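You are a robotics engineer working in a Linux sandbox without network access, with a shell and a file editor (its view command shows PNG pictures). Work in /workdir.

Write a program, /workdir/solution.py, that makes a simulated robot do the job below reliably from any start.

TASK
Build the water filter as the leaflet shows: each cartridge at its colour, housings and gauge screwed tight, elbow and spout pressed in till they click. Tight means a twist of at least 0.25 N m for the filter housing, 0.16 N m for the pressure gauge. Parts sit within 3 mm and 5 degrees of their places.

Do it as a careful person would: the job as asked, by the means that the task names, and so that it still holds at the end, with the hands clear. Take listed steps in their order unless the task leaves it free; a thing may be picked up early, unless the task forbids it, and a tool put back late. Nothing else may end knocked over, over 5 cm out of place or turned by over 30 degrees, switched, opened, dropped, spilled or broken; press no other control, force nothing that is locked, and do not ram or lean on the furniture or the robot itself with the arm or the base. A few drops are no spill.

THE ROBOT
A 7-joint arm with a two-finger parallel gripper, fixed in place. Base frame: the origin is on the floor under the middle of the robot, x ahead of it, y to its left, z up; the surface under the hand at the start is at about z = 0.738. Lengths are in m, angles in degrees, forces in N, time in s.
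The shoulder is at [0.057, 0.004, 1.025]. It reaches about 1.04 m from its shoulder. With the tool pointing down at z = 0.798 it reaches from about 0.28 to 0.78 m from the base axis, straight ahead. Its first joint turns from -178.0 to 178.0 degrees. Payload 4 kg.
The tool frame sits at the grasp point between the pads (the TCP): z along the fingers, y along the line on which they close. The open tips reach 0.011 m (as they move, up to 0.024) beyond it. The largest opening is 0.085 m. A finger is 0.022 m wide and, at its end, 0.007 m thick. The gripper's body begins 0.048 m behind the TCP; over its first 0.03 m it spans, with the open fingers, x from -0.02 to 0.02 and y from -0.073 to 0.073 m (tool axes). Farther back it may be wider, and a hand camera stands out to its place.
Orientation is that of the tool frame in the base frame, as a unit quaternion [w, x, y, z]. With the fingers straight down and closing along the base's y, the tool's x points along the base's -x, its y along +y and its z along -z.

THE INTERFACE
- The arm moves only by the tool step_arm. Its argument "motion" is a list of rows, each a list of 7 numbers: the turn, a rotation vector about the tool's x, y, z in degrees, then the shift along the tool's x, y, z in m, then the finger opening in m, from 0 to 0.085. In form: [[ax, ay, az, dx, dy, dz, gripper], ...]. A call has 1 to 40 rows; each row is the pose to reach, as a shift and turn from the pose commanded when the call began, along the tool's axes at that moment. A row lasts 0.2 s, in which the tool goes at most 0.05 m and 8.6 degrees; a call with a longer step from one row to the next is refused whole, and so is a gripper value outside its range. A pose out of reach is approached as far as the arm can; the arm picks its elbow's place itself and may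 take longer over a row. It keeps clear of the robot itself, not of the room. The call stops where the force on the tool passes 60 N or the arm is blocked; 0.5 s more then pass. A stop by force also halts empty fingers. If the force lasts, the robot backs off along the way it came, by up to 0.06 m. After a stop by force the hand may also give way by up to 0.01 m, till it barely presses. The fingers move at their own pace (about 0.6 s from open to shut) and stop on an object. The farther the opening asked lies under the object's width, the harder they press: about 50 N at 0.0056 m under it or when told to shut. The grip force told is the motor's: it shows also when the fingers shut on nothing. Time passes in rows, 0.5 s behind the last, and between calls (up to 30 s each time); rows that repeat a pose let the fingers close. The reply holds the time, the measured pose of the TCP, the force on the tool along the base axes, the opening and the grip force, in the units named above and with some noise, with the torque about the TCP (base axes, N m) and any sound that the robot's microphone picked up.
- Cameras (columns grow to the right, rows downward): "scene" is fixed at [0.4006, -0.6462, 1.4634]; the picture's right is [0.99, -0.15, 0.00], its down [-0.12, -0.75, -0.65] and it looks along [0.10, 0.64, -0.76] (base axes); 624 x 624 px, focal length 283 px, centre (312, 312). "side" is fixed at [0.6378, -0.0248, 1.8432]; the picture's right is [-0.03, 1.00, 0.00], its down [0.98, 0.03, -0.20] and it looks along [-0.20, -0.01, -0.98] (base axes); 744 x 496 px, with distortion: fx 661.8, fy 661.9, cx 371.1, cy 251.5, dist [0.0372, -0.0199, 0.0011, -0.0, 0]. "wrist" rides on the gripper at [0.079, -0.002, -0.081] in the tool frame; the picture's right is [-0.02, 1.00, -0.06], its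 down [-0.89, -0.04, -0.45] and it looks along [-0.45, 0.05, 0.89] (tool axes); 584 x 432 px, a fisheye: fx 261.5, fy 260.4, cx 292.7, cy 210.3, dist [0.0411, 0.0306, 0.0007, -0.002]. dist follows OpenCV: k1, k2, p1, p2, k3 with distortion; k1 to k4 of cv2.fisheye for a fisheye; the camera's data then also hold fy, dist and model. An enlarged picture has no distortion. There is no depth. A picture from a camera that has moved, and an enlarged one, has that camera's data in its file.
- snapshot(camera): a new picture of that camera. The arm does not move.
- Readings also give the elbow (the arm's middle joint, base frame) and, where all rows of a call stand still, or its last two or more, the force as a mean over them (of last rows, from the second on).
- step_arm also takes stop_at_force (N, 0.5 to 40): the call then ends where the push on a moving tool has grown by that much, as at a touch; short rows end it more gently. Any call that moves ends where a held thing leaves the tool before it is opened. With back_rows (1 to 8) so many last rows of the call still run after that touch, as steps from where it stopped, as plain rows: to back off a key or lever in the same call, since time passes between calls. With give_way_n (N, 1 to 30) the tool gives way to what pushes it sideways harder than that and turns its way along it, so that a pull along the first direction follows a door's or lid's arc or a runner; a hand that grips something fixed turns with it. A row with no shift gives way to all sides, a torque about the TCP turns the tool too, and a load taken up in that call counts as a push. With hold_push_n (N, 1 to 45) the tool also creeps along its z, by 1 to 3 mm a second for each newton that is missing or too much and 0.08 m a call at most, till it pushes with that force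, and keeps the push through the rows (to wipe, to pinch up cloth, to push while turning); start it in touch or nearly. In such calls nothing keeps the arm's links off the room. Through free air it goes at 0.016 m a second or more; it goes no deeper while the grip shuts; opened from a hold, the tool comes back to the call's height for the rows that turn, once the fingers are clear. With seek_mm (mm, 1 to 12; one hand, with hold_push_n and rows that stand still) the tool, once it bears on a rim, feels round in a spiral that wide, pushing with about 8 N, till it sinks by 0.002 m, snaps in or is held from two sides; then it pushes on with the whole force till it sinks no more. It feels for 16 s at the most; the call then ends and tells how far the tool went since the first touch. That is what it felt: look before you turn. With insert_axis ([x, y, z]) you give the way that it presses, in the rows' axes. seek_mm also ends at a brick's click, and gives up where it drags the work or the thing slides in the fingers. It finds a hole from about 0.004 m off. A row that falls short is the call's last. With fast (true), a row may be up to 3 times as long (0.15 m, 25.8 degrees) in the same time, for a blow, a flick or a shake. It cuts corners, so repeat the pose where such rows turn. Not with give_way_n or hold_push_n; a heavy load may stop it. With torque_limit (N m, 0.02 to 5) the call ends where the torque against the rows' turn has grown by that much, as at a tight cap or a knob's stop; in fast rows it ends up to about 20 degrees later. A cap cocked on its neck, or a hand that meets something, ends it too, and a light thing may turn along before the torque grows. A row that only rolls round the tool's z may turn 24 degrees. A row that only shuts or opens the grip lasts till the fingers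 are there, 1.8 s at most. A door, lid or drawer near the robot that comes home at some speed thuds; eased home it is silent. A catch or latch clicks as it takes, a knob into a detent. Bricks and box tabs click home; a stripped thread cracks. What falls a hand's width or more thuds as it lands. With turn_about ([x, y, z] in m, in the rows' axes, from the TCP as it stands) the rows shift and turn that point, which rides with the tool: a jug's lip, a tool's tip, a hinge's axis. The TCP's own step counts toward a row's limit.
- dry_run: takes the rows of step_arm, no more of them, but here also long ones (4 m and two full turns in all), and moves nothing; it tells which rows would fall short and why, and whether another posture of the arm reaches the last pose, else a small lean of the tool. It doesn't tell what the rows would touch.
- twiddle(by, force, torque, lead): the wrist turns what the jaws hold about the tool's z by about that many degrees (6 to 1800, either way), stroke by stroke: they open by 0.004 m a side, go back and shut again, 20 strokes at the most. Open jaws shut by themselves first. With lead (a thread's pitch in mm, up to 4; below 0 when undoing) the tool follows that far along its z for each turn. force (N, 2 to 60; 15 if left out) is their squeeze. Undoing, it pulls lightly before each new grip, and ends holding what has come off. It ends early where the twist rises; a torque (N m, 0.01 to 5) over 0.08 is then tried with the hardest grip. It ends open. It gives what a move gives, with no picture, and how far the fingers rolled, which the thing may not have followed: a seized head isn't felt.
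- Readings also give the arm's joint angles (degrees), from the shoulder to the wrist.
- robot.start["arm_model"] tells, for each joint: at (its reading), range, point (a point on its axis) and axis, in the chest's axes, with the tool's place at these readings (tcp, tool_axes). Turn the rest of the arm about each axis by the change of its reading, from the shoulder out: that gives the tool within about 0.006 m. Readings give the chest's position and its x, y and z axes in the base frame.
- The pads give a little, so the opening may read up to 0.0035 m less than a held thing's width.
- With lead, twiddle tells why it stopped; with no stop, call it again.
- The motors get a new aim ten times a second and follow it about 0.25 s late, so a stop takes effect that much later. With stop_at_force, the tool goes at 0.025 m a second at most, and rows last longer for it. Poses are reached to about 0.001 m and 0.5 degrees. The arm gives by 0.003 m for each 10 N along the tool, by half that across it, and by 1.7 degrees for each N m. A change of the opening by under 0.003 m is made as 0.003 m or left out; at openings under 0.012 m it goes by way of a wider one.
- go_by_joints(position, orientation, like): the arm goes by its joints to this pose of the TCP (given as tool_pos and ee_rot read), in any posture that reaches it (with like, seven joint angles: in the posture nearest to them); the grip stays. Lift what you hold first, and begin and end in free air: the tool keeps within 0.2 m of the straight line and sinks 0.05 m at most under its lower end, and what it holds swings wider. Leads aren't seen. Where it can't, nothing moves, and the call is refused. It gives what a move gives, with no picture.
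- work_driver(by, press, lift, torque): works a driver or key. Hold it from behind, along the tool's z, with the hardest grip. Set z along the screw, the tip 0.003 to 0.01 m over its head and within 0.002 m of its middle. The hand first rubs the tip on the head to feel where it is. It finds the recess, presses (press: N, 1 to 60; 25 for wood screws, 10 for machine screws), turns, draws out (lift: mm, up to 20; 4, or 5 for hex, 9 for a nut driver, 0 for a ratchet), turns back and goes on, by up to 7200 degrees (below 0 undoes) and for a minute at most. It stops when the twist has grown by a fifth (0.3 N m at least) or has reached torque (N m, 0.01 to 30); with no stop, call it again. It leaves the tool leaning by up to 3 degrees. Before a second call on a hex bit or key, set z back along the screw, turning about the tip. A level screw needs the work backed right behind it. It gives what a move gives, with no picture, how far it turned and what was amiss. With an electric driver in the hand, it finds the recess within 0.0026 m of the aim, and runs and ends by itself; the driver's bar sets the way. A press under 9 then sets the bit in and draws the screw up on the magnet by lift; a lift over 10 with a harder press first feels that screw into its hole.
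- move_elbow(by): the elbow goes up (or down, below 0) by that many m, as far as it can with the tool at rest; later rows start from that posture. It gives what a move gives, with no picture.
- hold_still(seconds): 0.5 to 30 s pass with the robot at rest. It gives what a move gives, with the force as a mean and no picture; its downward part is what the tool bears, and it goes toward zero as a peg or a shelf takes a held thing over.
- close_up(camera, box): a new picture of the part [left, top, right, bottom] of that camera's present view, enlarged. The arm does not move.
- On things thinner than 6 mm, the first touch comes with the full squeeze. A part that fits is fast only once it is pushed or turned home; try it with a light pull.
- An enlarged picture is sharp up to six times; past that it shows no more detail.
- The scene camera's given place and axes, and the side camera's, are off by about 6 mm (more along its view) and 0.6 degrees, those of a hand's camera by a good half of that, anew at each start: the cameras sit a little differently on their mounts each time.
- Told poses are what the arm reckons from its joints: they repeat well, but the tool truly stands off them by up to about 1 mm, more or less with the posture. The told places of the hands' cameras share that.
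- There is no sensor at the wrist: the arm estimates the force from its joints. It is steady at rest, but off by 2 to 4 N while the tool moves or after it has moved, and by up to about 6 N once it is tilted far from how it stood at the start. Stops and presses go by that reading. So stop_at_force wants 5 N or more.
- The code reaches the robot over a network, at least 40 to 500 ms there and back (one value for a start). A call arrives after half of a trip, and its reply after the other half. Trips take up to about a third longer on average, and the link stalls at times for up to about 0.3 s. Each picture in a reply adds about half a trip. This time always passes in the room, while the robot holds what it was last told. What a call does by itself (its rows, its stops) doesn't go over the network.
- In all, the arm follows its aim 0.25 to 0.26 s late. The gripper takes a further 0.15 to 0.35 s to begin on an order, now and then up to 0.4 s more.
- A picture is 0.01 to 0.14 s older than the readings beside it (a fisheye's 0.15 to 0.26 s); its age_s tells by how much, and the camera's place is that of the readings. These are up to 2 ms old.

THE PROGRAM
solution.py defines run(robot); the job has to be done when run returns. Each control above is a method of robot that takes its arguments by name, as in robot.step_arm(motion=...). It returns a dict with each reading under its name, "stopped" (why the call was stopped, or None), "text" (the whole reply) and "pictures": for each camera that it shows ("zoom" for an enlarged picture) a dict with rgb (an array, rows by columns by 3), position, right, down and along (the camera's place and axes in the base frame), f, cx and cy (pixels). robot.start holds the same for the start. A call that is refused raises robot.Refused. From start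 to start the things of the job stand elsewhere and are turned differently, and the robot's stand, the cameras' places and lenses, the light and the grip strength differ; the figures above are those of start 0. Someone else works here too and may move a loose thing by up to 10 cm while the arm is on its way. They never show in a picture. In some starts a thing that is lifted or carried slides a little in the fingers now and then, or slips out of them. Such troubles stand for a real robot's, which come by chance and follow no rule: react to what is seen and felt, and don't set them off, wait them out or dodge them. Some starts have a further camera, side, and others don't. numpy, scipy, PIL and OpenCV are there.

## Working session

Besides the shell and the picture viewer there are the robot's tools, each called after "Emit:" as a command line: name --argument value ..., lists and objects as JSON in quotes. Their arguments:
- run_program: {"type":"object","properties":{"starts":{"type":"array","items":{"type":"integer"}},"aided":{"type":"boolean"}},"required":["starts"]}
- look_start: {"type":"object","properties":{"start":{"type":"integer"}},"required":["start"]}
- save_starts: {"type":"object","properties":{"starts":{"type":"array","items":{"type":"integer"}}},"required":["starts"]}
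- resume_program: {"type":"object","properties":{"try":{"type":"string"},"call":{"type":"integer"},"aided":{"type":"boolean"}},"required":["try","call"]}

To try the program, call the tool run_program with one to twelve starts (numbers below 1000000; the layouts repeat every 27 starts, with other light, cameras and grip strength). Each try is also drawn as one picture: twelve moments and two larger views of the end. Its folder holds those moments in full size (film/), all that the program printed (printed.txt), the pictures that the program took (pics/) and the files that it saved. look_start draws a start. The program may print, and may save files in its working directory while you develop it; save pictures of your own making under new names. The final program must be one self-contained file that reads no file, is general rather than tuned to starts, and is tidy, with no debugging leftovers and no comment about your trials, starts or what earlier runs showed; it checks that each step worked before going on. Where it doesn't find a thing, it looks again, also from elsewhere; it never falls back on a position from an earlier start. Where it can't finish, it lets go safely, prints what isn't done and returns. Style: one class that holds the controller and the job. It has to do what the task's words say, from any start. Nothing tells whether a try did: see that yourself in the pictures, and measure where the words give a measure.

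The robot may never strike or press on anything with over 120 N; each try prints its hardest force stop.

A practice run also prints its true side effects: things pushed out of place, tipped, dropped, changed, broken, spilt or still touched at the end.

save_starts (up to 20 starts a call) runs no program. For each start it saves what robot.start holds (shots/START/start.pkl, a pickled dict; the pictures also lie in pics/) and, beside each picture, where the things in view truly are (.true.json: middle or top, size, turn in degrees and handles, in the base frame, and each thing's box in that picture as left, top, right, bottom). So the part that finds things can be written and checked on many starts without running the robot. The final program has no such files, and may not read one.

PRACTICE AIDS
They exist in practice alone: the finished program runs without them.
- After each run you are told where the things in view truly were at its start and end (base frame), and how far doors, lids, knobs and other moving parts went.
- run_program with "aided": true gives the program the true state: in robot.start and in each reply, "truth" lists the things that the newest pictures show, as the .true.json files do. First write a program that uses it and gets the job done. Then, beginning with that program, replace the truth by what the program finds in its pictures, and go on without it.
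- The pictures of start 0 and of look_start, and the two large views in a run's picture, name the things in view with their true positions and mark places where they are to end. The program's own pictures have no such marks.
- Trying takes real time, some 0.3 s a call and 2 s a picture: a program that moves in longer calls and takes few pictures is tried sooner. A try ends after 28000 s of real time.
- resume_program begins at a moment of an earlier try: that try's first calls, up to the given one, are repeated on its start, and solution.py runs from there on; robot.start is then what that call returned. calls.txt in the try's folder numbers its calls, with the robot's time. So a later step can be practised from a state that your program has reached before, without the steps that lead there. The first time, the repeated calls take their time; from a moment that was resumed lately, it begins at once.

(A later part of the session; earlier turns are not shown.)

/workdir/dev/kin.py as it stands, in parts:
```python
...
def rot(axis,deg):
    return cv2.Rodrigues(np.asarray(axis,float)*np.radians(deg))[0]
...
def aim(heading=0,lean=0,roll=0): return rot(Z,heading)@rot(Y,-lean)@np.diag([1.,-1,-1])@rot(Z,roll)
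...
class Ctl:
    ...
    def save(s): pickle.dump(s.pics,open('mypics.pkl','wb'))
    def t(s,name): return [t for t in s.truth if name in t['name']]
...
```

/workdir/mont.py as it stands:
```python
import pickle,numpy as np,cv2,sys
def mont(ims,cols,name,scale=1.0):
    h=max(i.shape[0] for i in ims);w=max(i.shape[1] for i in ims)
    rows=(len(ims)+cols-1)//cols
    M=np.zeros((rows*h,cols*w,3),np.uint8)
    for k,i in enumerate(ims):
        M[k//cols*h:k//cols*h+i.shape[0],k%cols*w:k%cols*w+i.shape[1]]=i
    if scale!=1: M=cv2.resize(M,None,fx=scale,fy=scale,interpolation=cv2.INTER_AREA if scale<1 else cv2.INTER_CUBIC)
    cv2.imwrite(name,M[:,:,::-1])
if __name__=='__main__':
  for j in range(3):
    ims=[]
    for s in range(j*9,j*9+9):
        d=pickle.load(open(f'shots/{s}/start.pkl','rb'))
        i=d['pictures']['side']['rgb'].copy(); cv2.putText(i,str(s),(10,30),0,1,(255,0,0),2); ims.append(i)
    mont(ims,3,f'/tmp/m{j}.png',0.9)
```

View /tmp/a.png

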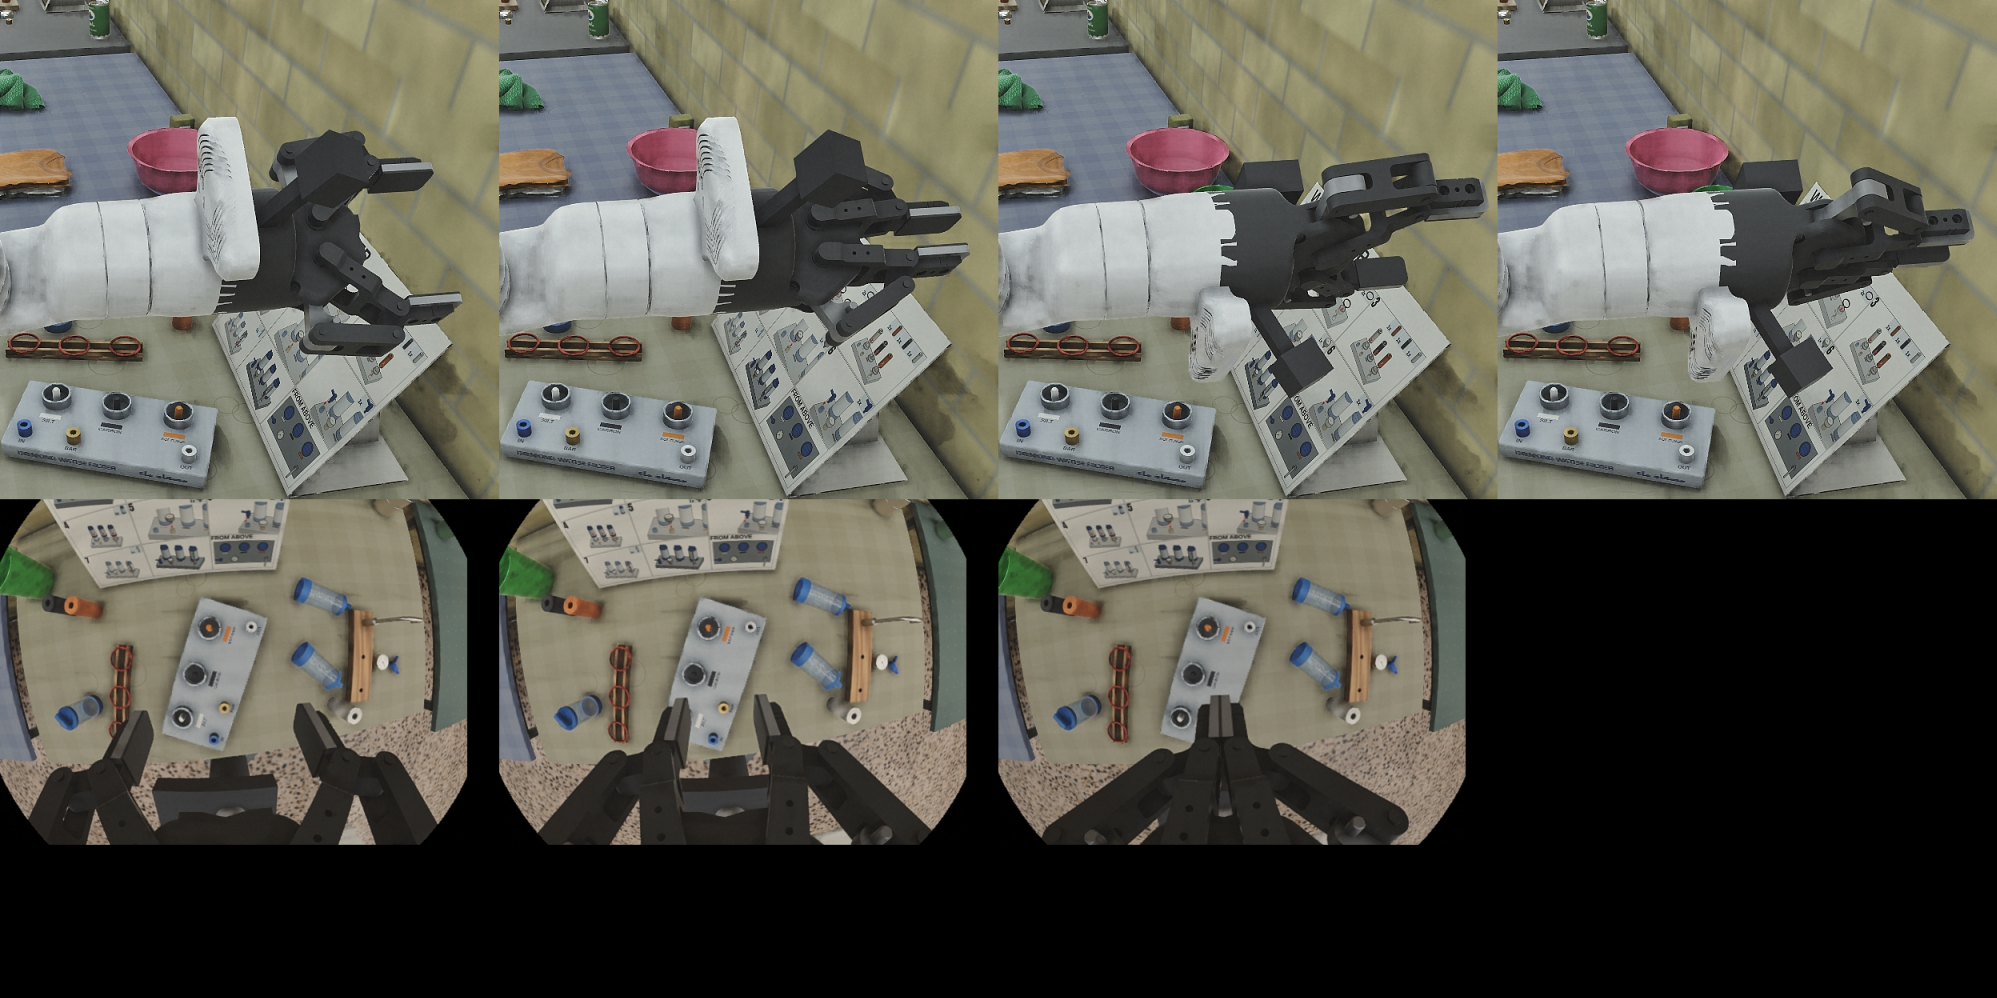

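View /tmp/b.png

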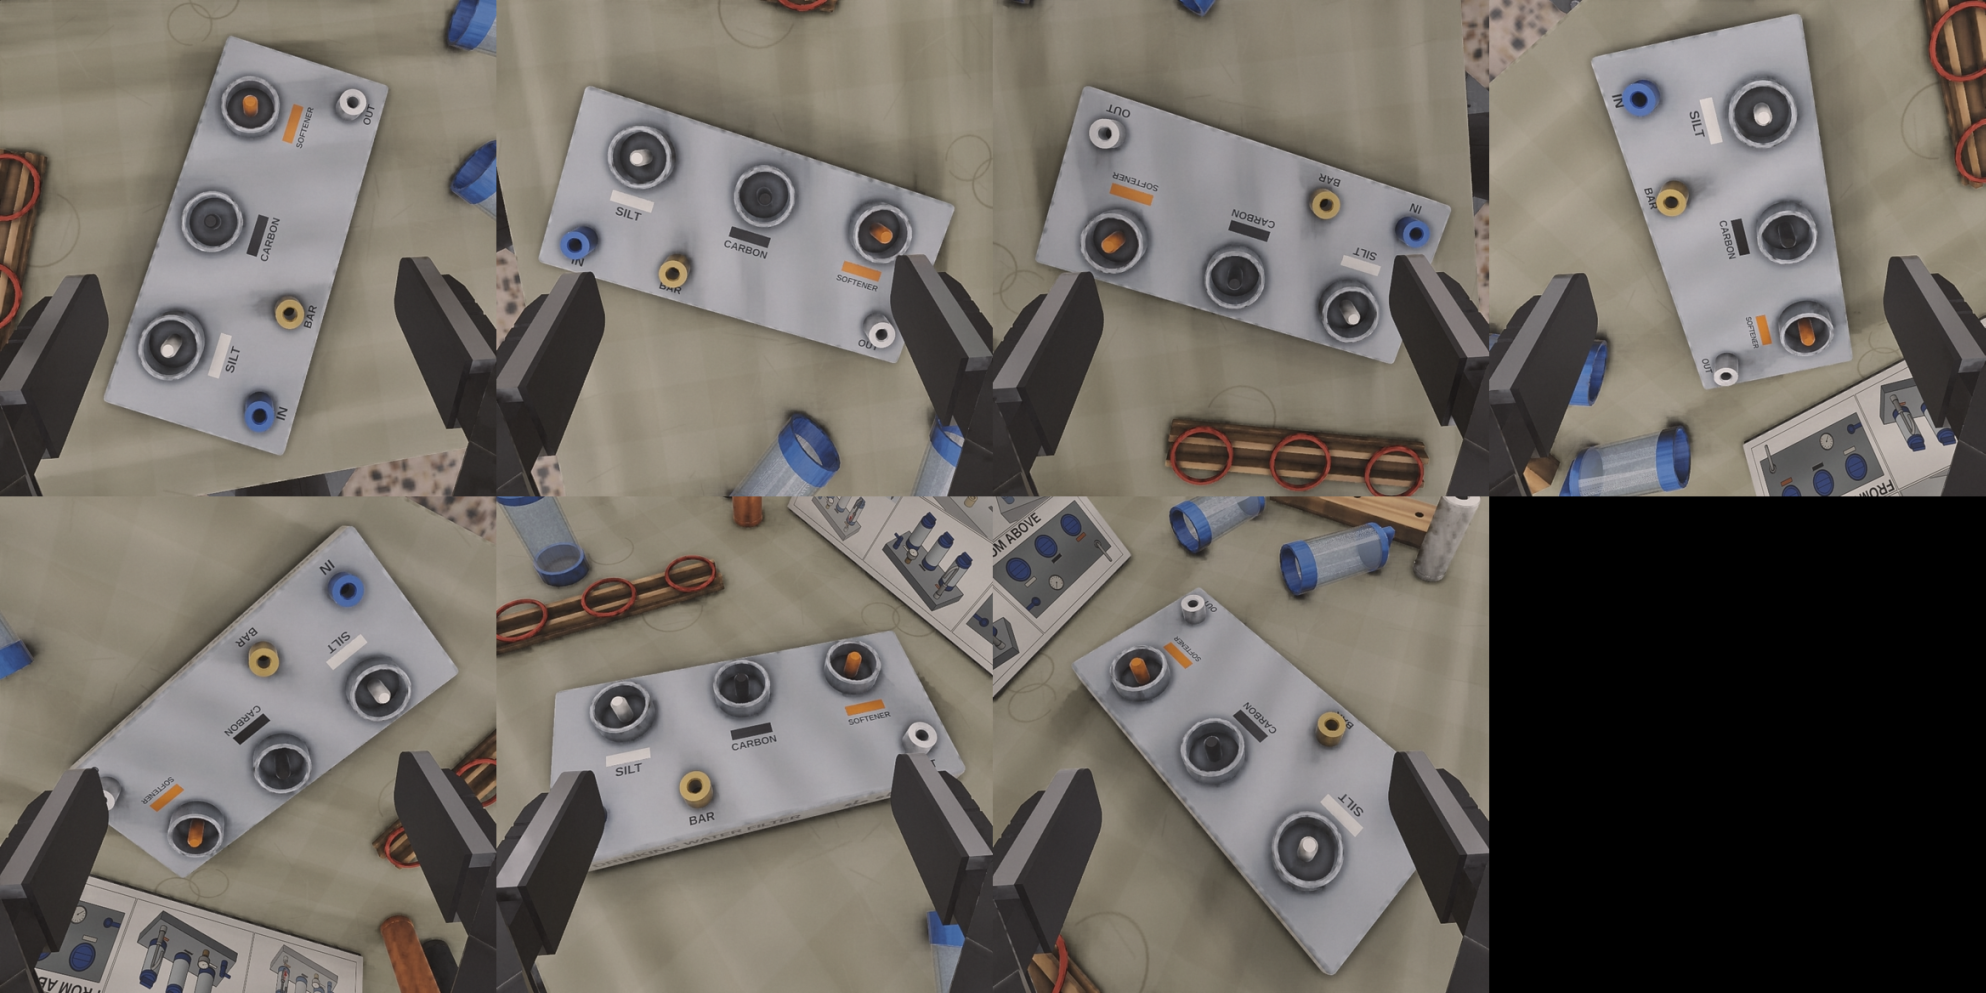

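View /tmp/c.png

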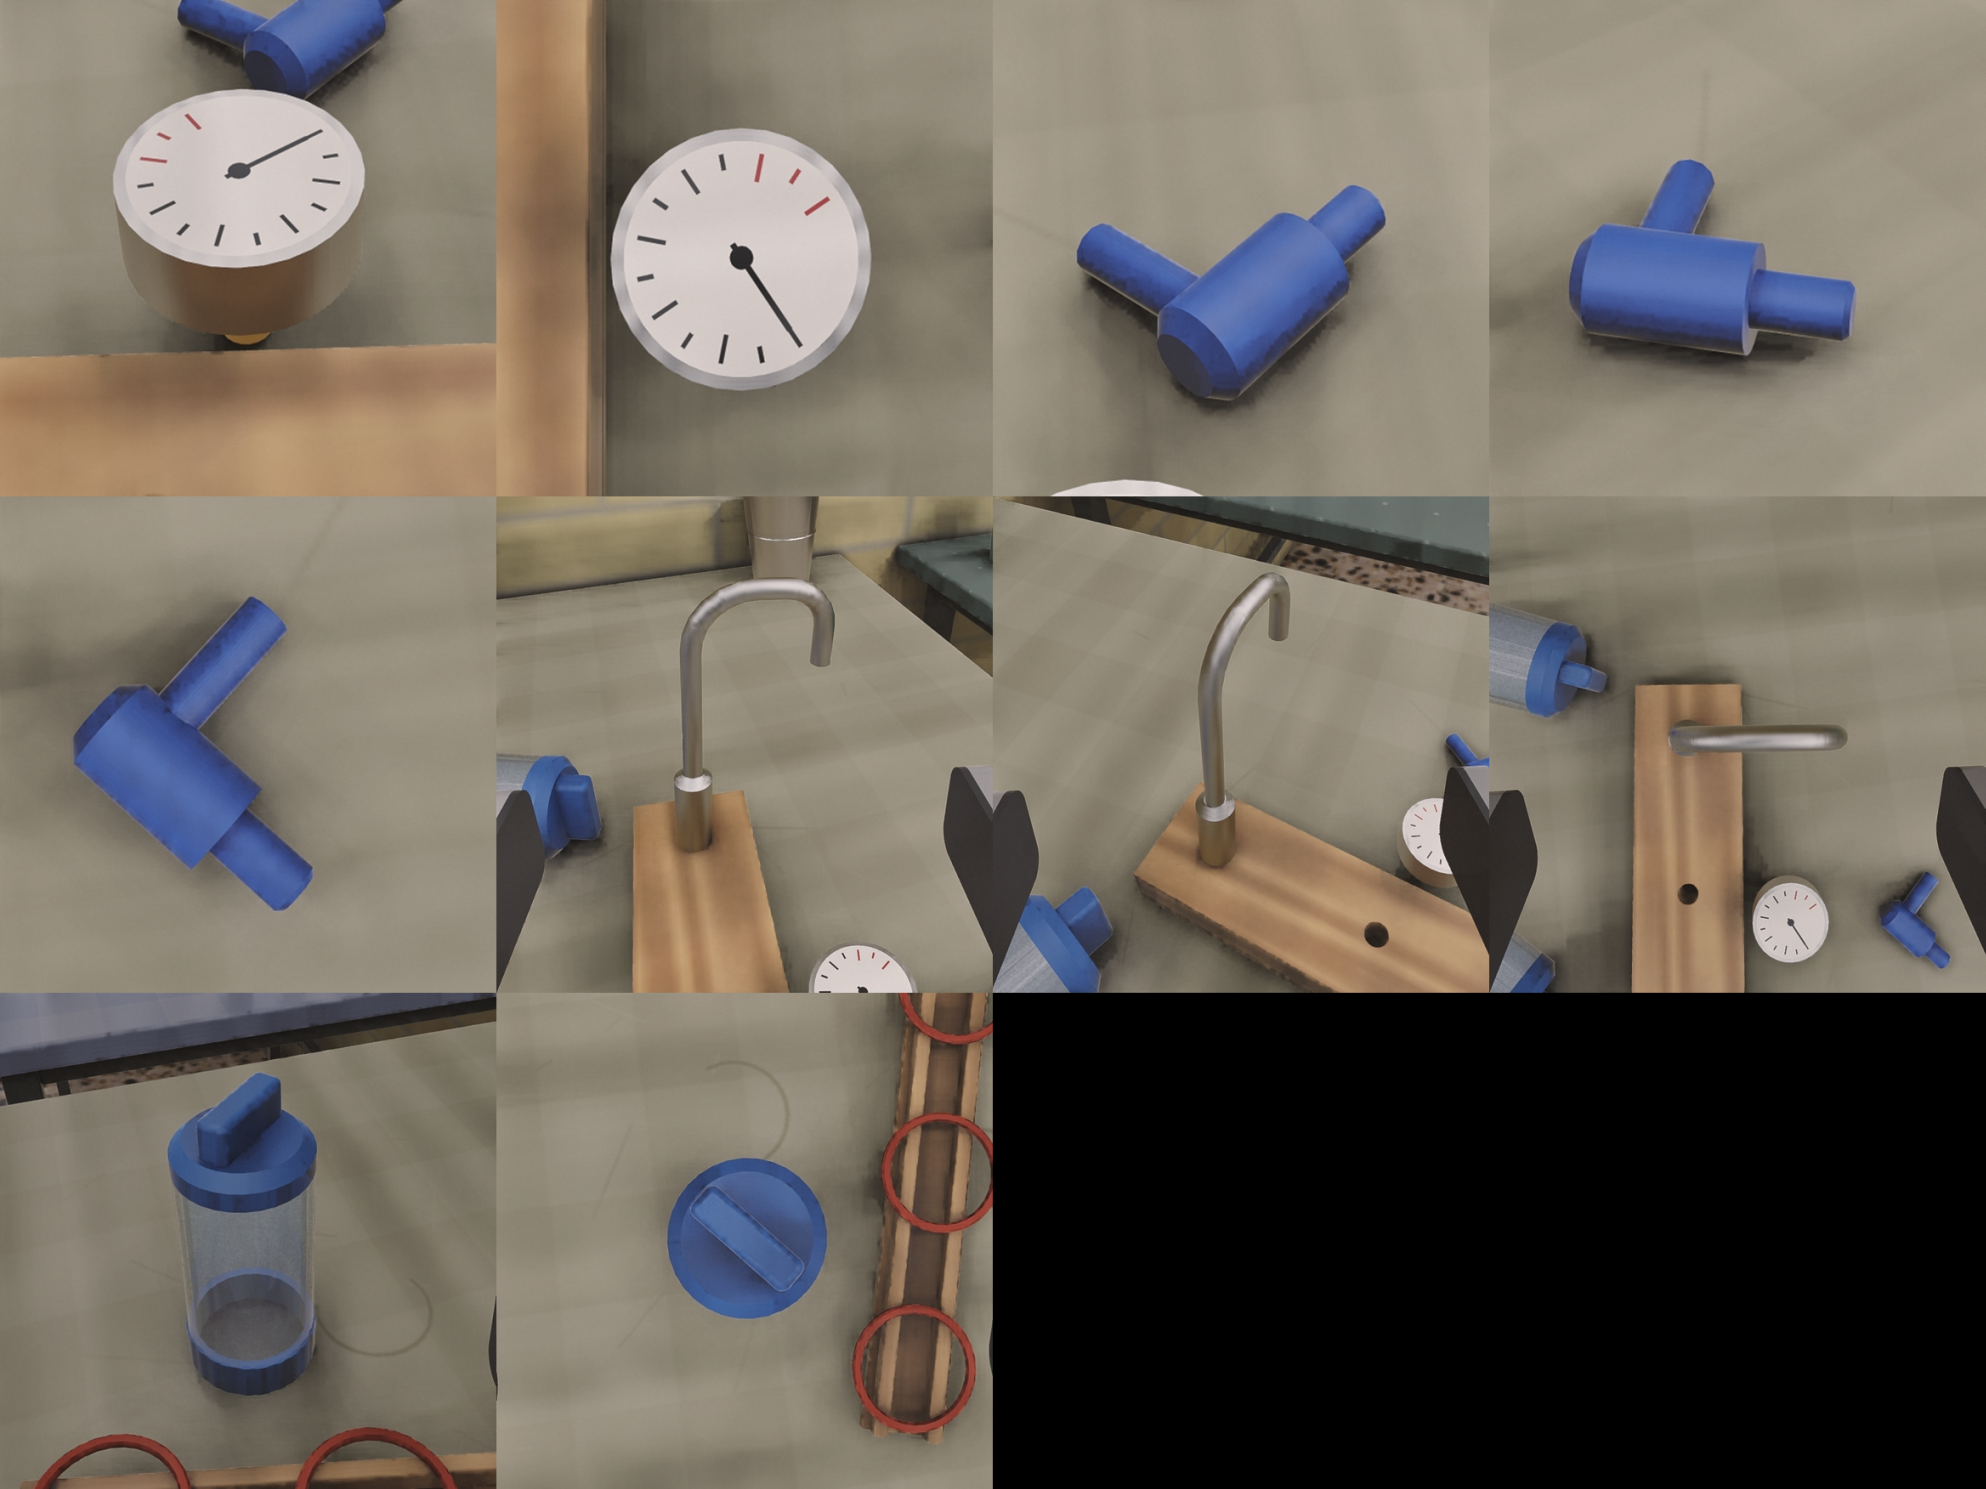

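```bash
cd /workdir
cat > dev/v0.py <<'E'
import sys;sys.path[:0]=['/workdir','/workdir/dev']
from kin import *
from mont import mont
from scipy.optimize import least_squares
from scipy import ndimage as ndi
np.set_printoptions(precision=4,suppress=True,linewidth=170)
def camT(v,he=np.zeros(6)):
    M=np.array([v['right'],v['down'],v['along']]).T
    return v['position']+M@he[:3],M@cv2.Rodrigues(np.array(he[3:],float))[0]
def proj(v,P,he=np.zeros(6)):
    C,M=camT(v,he);d=(P-C)@M;xy=d[...,:2]/d[...,2:]
    if v.get('model')=='fisheye':
        r=np.linalg.norm(xy,axis=-1,keepdims=True)+1e-9;t=np.arctan(r);k=v['dist'];xy=xy/r*t*(1+k[0]*t**2+k[1]*t**4+k[2]*t**6+k[3]*t**8)
    return xy*[v['f'],v.get('fy',v['f'])]+[v['cx']-.5,v['cy']-.5]
def ortho(v,O,ex,ey,w,h,res,he=np.zeros(6),grid=.01):
    u,w_=np.meshgrid(np.arange(-w,w,res),np.arange(h,-h,-res));P=O+u[...,None]*ex+w_[...,None]*ey
    uv=proj(v,P,he).astype(np.float32);im=cv2.remap(v['rgb'],uv[...,0],uv[...,1],cv2.INTER_CUBIC)
    if grid:
        for a in np.arange(-int(w/grid),int(w/grid)+1):
            for b in np.arange(-int(h/grid),int(h/grid)+1):
                cv2.circle(im,(round((a*grid+w)/res),round((h-b*grid)/res)),1 if a%5 or b%5 else 3,(255,0,0),-1)
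    return im
E
python3 - <<'E'
import sys;sys.path.insert(0,'dev')
from v0 import *
P=pickle.load(open('runs/004_start0/mypics.pkl','rb'))
B=[p for p in P if p['tag']=='base']
R=rot(Z,-20)*.981
im=ortho(B[0],np.array([.476,.026,.782]),R[:,0],R[:,1],.18,.09,.00025)
im2=ortho(B[6],np.array([.476,.026,.782]),R[:,0],R[:,1],.18,.09,.00025)
mont([im,im2],1,'/tmp/a.png')
E
```

```text
(no output)
```

View /tmp/a.png

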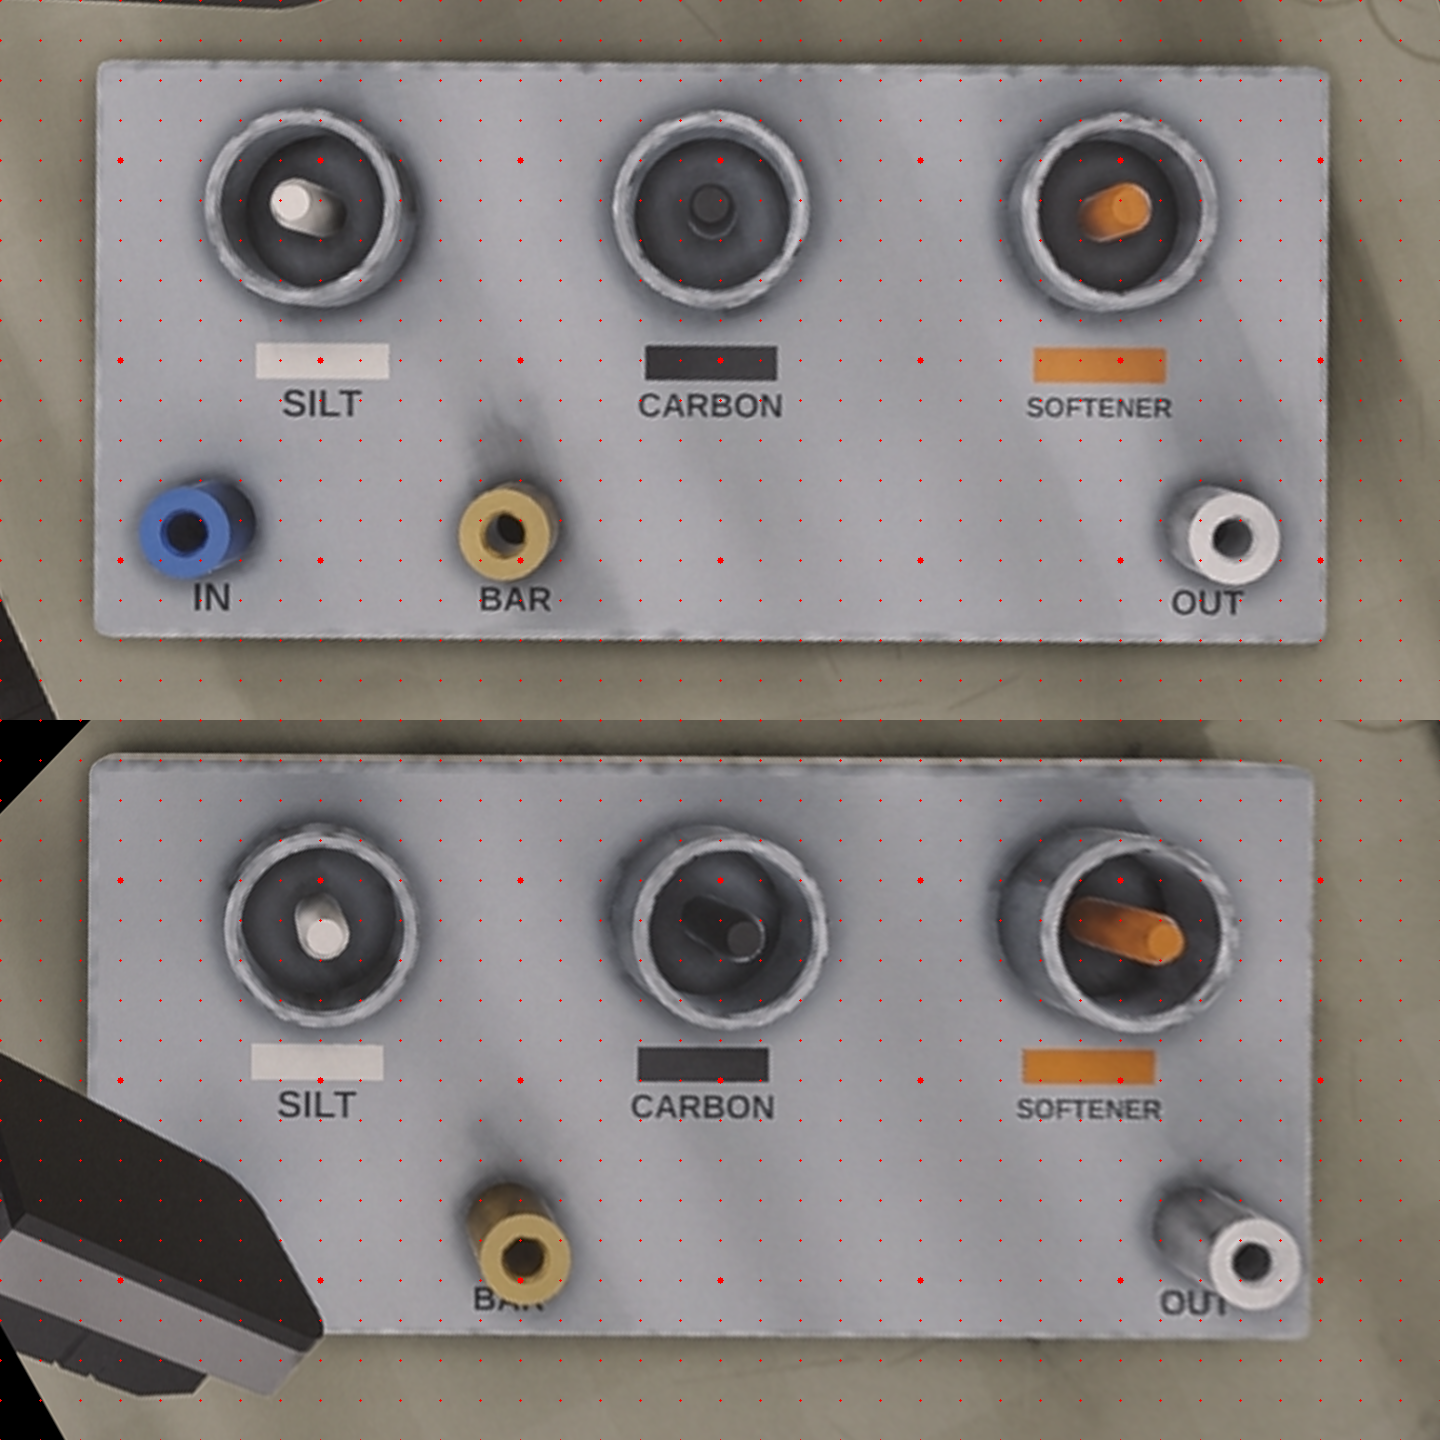

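```bash
cd /workdir && cat >> dev/v0.py <<'E'
A_=np.linspace(0,2*np.pi,48,endpoint=False)
def disc(x,y,z,r): return np.c_[x+r*np.cos(A_),y+r*np.sin(A_),0*A_+z]
def rect(x,y,z,w,h): return np.array([[x+a*w/2,y+b*h/2,z] for a in(-1,1) for b in(-1,1)])
def lathe(*rz): return np.vstack([disc(0,0,z,r) for r,z in rz])
def chan(v,name):
    if name[0]=='-': return -chan(v,name[1:])
    if name not in v:
        I=cv2.GaussianBlur(v['rgb'].astype(np.float32),(0,0),.8);r,g,b=I.transpose(2,0,1);s=r+g+b+30
        v[name]={'light':lambda:I.mean(2)/255,'blue':lambda:(b-r)/s*2,'red':lambda:(r-g)/s*2,'yellow':lambda:(r-b)/s*2,'any':lambda:I/255}[name]()
    return v[name]
def samples(v,solids,he,rng,sp=4):
    out=[];off=0;H=[]
    for V,*_ in solids:
        uv=proj(v,V,he).astype(np.float32);h=cv2.convexHull(uv,returnPoints=False)[:,0];H.append((uv,h))
    for k,(V,ch,hid) in enumerate(solids):
        uv,a=H[k];b=np.roll(a,-1);e=uv[b]-uv[a];L=np.linalg.norm(e,axis=1)+1e-9;cs=np.r_[0,np.cumsum(L)]
        if ch:
            s=np.arange(sp/2,cs[-1],sp);i=np.searchsorted(cs,s)-1;t=(s-cs[i])/L[i];p=uv[a[i]]+e[i]*t[:,None];n=np.c_[e[i,1],-e[i,0]]/L[i,None]
            ok=np.array([all(cv2.pointPolygonTest(H[j][0][H[j][1]],tuple(map(float,q)),True)<-2 for j in hid if j!=k) for q in p],bool)
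            d=np.arange(-rng-1,rng+1.01,.5);q=(p[:,None]+d[None,:,None]*n[:,None]).astype(np.float32)
            pr=cv2.remap(chan(v,ch),q[...,0],q[...,1],cv2.INTER_CUBIC,borderMode=cv2.BORDER_REPLICATE)
            g=pr[:,:-2]-pr[:,2:]
            if g.ndim==3: g=np.linalg.norm(g,axis=2)
            j=np.argmax((g*np.exp(-(d[1:-1]/rng)**2))[:,1:-1],1)+1;r=np.arange(len(j));g0,g1,g2=g[r,j-1],g[r,j],g[r,j+1]
            o=d[1:-1][j]+.5*np.clip((g0-g2)/(2*np.minimum(g0-2*g1+g2,-1e-6)),-1,1)
            ok&=(g1>.012)&(p.min(1)>3)&(p.max(1)<v['rgb'].shape[0]-3)
            out.append(np.c_[a[i]+off,b[i]+off,t,n,((p+o[:,None]*n)*n).sum(1),0*t+k,p+o[:,None]*n][ok])
        off+=len(V)
    return np.vstack(out),H
def fit(views,model,x0,sig,rngs=(8,5,3,2,2),sp=4):
    """model(x,i)->(solids,he)"""
    x0=np.array(x0,float);sig=np.array(sig,float);z=np.zeros(len(x0))
    for rng in rngs:
        S=[samples(v,*model(x0+z*sig,i),rng,sp)[0] for i,v in enumerate(views)]
        def res(z):
            o=[]
            for i,(v,s) in enumerate(zip(views,S)):
                so,he=model(x0+z*sig,i);V=np.vstack([q[0] for q in so]);P=V[s[:,0].astype(int)]*(1-s[:,2:3])+V[s[:,1].astype(int)]*s[:,2:3]
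                o.append((proj(v,P,he)*s[:,3:5]).sum(1)-s[:,5])
            return np.concatenate(o)
        r=res(z);J=np.array([(res(z+1e-3*e)-r)/1e-3 for e in np.eye(len(z))]).T;dz=0*z
        for k in range(12):
            w=1/(1+((r+J@dz)/(rng/4 if k>2 else rng))**2)**2
            dz=-np.linalg.solve(J.T@(J*w[:,None])+np.eye(len(z)),J.T@(w*r)+z)
        z=z+dz
    r=res(z);print('med',np.median(abs(r)),'in',np.mean(abs(r)<1),len(r))
    return x0+z*sig
def draw(v,solids,he,k=1):
    im=cv2.resize(v['rgb'],None,fx=k,fy=k,interpolation=cv2.INTER_CUBIC)
    for V,*_ in solids:
        uv=((proj(v,V,he)+.5)*k-.5).astype(np.float32);cv2.polylines(im,[(cv2.convexHull(uv)*16).astype(np.int32)],True,(0,255,0),1,cv2.LINE_AA,4)
    return im
E
cat > dev/m1.py <<'E'
from v0 import *
P=pickle.load(open('runs/004_start0/mypics.pkl','rb'))
B=[p for p in P if p['tag']=='base']
s=.981e-3
F=[(disc,[x,38,48,r],c) for x in(-100,0,100) for r,c in((24,'light'),(20.5,'-light'))]+[(rect,[x,0,30,34,9],c) for x,c in((-100,'light'),(0,'-light'),(100,'yellow'))]
F+=[(disc,[x,-42,48,r],c) for x,k in((-130,'blue'),(-50,'yellow'),(130,'light')) for r,c in((11,k if k=='light' else 'light'),(5.5,'-light'))]+[(rect,[0,0,30,320,150],'blue'),(disc,[-100,38,59,4.5],'light'),(disc,[100,38,59,4.5],'light')]
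g0=np.concatenate([f[1] for f in F])
def model(x,i):
    R=rot(Z,x[3]);k=10;so=[]
    for f,p,c in F: so.append((f(*x[k:k+len(p)])@R.T*s+x[:3],c,[]));k+=len(p)
    return so,x[4:10]+x[k+6*i:k+6*i+6]
x=np.r_[.476,.026,.738,-20,np.zeros(6),g0,np.zeros(42)]
sg=lambda g,h:np.r_[.002,.002,.002,1,[.003]*3,[.006]*3,0*g0+g,np.tile([h]*3+[h*2]*3,7)]
x=fit(B,model,x,sg(.3,1e-6),(8,6,4));x=fit(B,model,x,sg(2,1e-4),(3,2,2,1.5))
print(x[:10]);k=10
for f,p,c in F: print(c,x[k:k+len(p)].round(2));k+=len(p)
print(x[k:].reshape(-1,6)*1000)
np.save('dev/he0.npy',x[4:10])
mont([draw(B[i],*model(x,i),1.6) for i in(0,5)],2,'/tmp/a.png')
E
python3 dev/m1.py
```

```text
med 0.25539016995372776 in 0.9087344028520499 5610
med 0.14792171471243876 in 0.9596990865126276 5583
[  0.4751   0.0238   0.7411 -20.1943   0.0026  -0.0015   0.0003   0.001   -0.0012  -0.0022]
light [-100.3    37.99   47.51   24.02]
-light [-100.25   37.94   47.88   20.18]
light [-0.02 37.9  47.78 24.03]
-light [ 0.04 37.98 47.96 20.23]
light [100.33  37.98  47.83  24.04]
-light [100.13  37.91  48.25  20.19]
light [-100.23   -0.1    31.1    34.28    9.19]
-light [ 0.06 -0.14 31.16 34.04  8.95]
yellow [100.32  -0.11  31.22  33.69   8.5 ]
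light [-128.36  -42.29   48.61   11.03]
-light [-128.48  -42.32   48.7     5.7 ]
light [-50.09 -42.28  48.81  11.07]
-light [-50.21 -42.34  47.82   5.1 ]
light [128.4  -42.24  49.02  11.1 ]
-light [128.35 -42.26  48.04   4.88]
blue [  0.17   2.92  28.4  321.38 150.9 ]
light [-100.08   37.52   57.5     4.69]
light [100.21  37.87  56.47   4.29]
[[ 0.0085  0.0414 -0.0783 -0.0835 -0.0004  0.0151]
 [ 0.0748 -0.0504  0.0485  0.0757  0.1049 -0.0185]
 [ 0.0731  0.0572 -0.0184 -0.0843  0.096  -0.0126]
 [-0.1137  0.0041 -0.0201  0.013  -0.163   0.0058]
 [ 0.0436 -0.0372  0.0539  0.0845  0.0693 -0.0161]
 [ 0.032   0.0494  0.022  -0.0833  0.0462 -0.0014]
 [-0.1179 -0.0646 -0.0077  0.0779 -0.1542  0.0267]]
```

View /tmp/a.png

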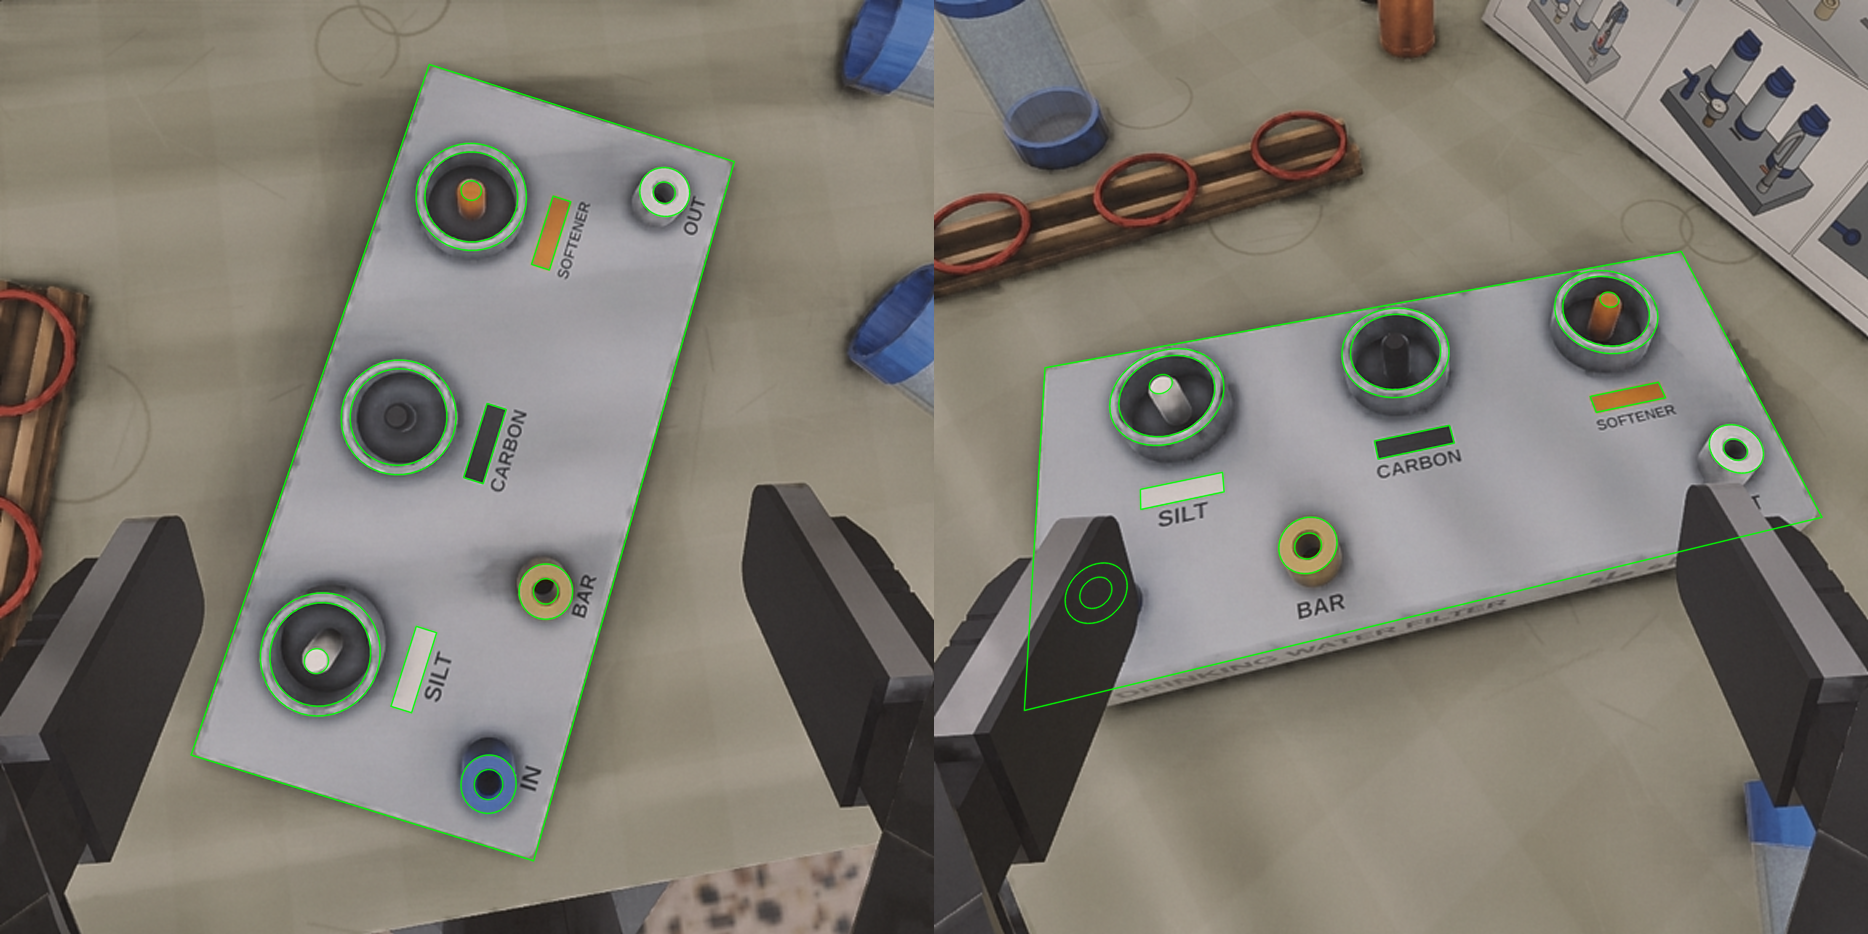

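```bash
cd /workdir && cat > dev/m2.py <<'E'
from v0 import *
P=pickle.load(open('runs/004_start0/mypics.pkl','rb'));he=np.load('dev/he0.npy');s=.983e-3
V=lambda t:[p for p in P if p['tag']==t]
ims=[]
def go(views,shape,p0,R0,g0,sp=(.003,.05),gs=2,rngs=(25,15,8),show=(0,)):
    def model(x,i):
        R=cv2.Rodrigues(x[3:6])[0]@R0;return [(v@R.T*s+x[:3],c,h) for v,c,h in shape(*x[6:])],he
    x=np.r_[p0,0,0,0,g0];sg=lambda g:np.r_[[sp[0]]*3,[sp[1]]*3,[g]*len(g0)]
    x=fit(views,model,x,sg(.1),rngs);x=fit(views,model,x,sg(gs),(8,6,4,3,2,2));print(x[:3],np.degrees(x[3:6]),x[6:].round(2))
    for i in show: ims.append(draw(views[i],*model(x,i)))
    return x
def elbow(rs,ls,rb,h1,h2,rt,zb,r2,lb):
    h=[0,1,2]
    return [(lathe((rs-.8,0),(rs,1),(rs,ls)),'blue',h),(lathe((rb,ls),(rb,h1),(rt,h2)),'blue',h),(lathe((r2,0),(r2,lb))@rot(Y,-90).T+[0,0,zb],'blue',h)]
a=np.radians(-133);zz=np.array([np.cos(a),np.sin(a),0]);xx=-np.cross(Z,zz)
go(V('elbow'),elbow,np.array([.473,-.465,.747])+.022*zz,np.c_[xx,np.cross(-zz,xx),-zz],[4.5,16,9,42,45,6,35,4,32],show=(1,2),rngs=(40,25,15,8))
def housing(r,h1,h2,h3,h4,r4,tl,tw,h5):
    return [(lathe((r,0),(r,h1)),'blue',[1,2]),(lathe((r,h2),(r,h3),(r4,h4)),'blue',[2]),(np.r_[rect(0,0,h4,tl,tw),rect(0,0,h5,tl,tw)],'blue',[1]),(rect(0,0,h5,tl,tw),'any',[]),(disc(0,0,h4,r4),'any',[2])]
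go(V('housing'),housing,[.412,.338,.738],rot(Z,-134),[28.5,18,102,111,115,24,44,12,131],sp=(.002,.003),show=(0,1))
def gauge(r,h,r2): return [(disc(0,0,0,r),'light',[]),(lathe((r,0),(r,-h)),'any',[]),(disc(0,0,0,r2),'-light',[])]
go(V('gauge'),gauge,[.495,-.392,.776],np.eye(3),[20,16,1.8],sp=(.002,.003))
def spout(rb,h1,h2,rt,h3,ra,h4,w):
    pts=[[0,0,h2],[0,0,h3]]+[[0,-ra+ra*np.cos(t),h3+ra*np.sin(t)] for t in np.linspace(0,np.pi/2,6)[1:]]+[[0,-w+ra+ra*np.cos(t),h3+ra*np.sin(t)] for t in np.linspace(np.pi/2,np.pi,6)]+[[0,-w,h4]]
    pts=np.array(pts);h=range(len(pts));so=[(lathe((rb,18),(rb,h1),(rt,h2)),'any',h)]
    for a,b in zip(pts,pts[1:]):
        d=(b-a)/np.linalg.norm(b-a);c=rt*(np.outer(np.cos(A_),X)+np.outer(np.sin(A_),np.cross(d,X)));so.append((np.r_[a+c,b+c],'any',h))
    return so
go(V('spout'),spout,[.592,-.342,.746],rot(Z,-2)@rot(X,4),[9,52,56,4,128,25,112,56],rngs=(15,10,8),show=(0,1,2))
def ring(ro,ri,t): return [(lathe((ro-.5,-t),(ro,0),(ro-.5,t)),'red',[]),(disc(0,0,0,ri),'-red',[])]
go(V('housing')[1:]+V('base')[2:3]+V('base')[5:6],ring,[.348,.266,.757],np.eye(3),[29,25,2],sp=(.002,.003),rngs=(6,4))
mont(ims,3,'/tmp/a.png')
E
python3 dev/m2.py
```

```text
med 0.7631208837132704 in 0.6544766708701135 793
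med 0.446929934185448 in 0.7315175097276264 771
[ 0.4582 -0.4808  0.7472] [ 6.5876  6.5154 -1.3621] [ 4.55 15.42  8.77 41.51 44.27  5.93 34.21  4.22 32.18]
med 1.0117358162821688 in 0.4956521739130435 805
med 0.24156270769911714 in 0.8251928020565553 778
[0.412  0.3384 0.736 ] [0.1061 0.0846 0.2737] [ 27.3   20.85 104.19 108.59 111.9   27.02  40.42  12.3  130.87]
med 0.38261713925450636 in 0.8097251585623678 946
med 0.3010495771928845 in 0.8029818956336529 939
[ 0.4948 -0.3921  0.7766] [ 0.0191  1.0133 -0.02  ] [19.99 16.06  1.8 ]
med 0.3760695814831365 in 0.6979405034324943 437
med 0.20941165851662902 in 0.841743119266055 436
[ 0.5919 -0.3404  0.7458] [ 0.0413  0.2306 -0.1862] [  8.94  53.86  56.     4.42 127.41  26.24 112.08  56.03]
med 0.40314603056833676 in 0.8181818181818182 363
med 0.34785453890893336 in 0.9337016574585635 362
[0.3485 0.2657 0.757 ] [-0.0133 -0.0006 -0.0019] [28.87 24.51  1.22]
```

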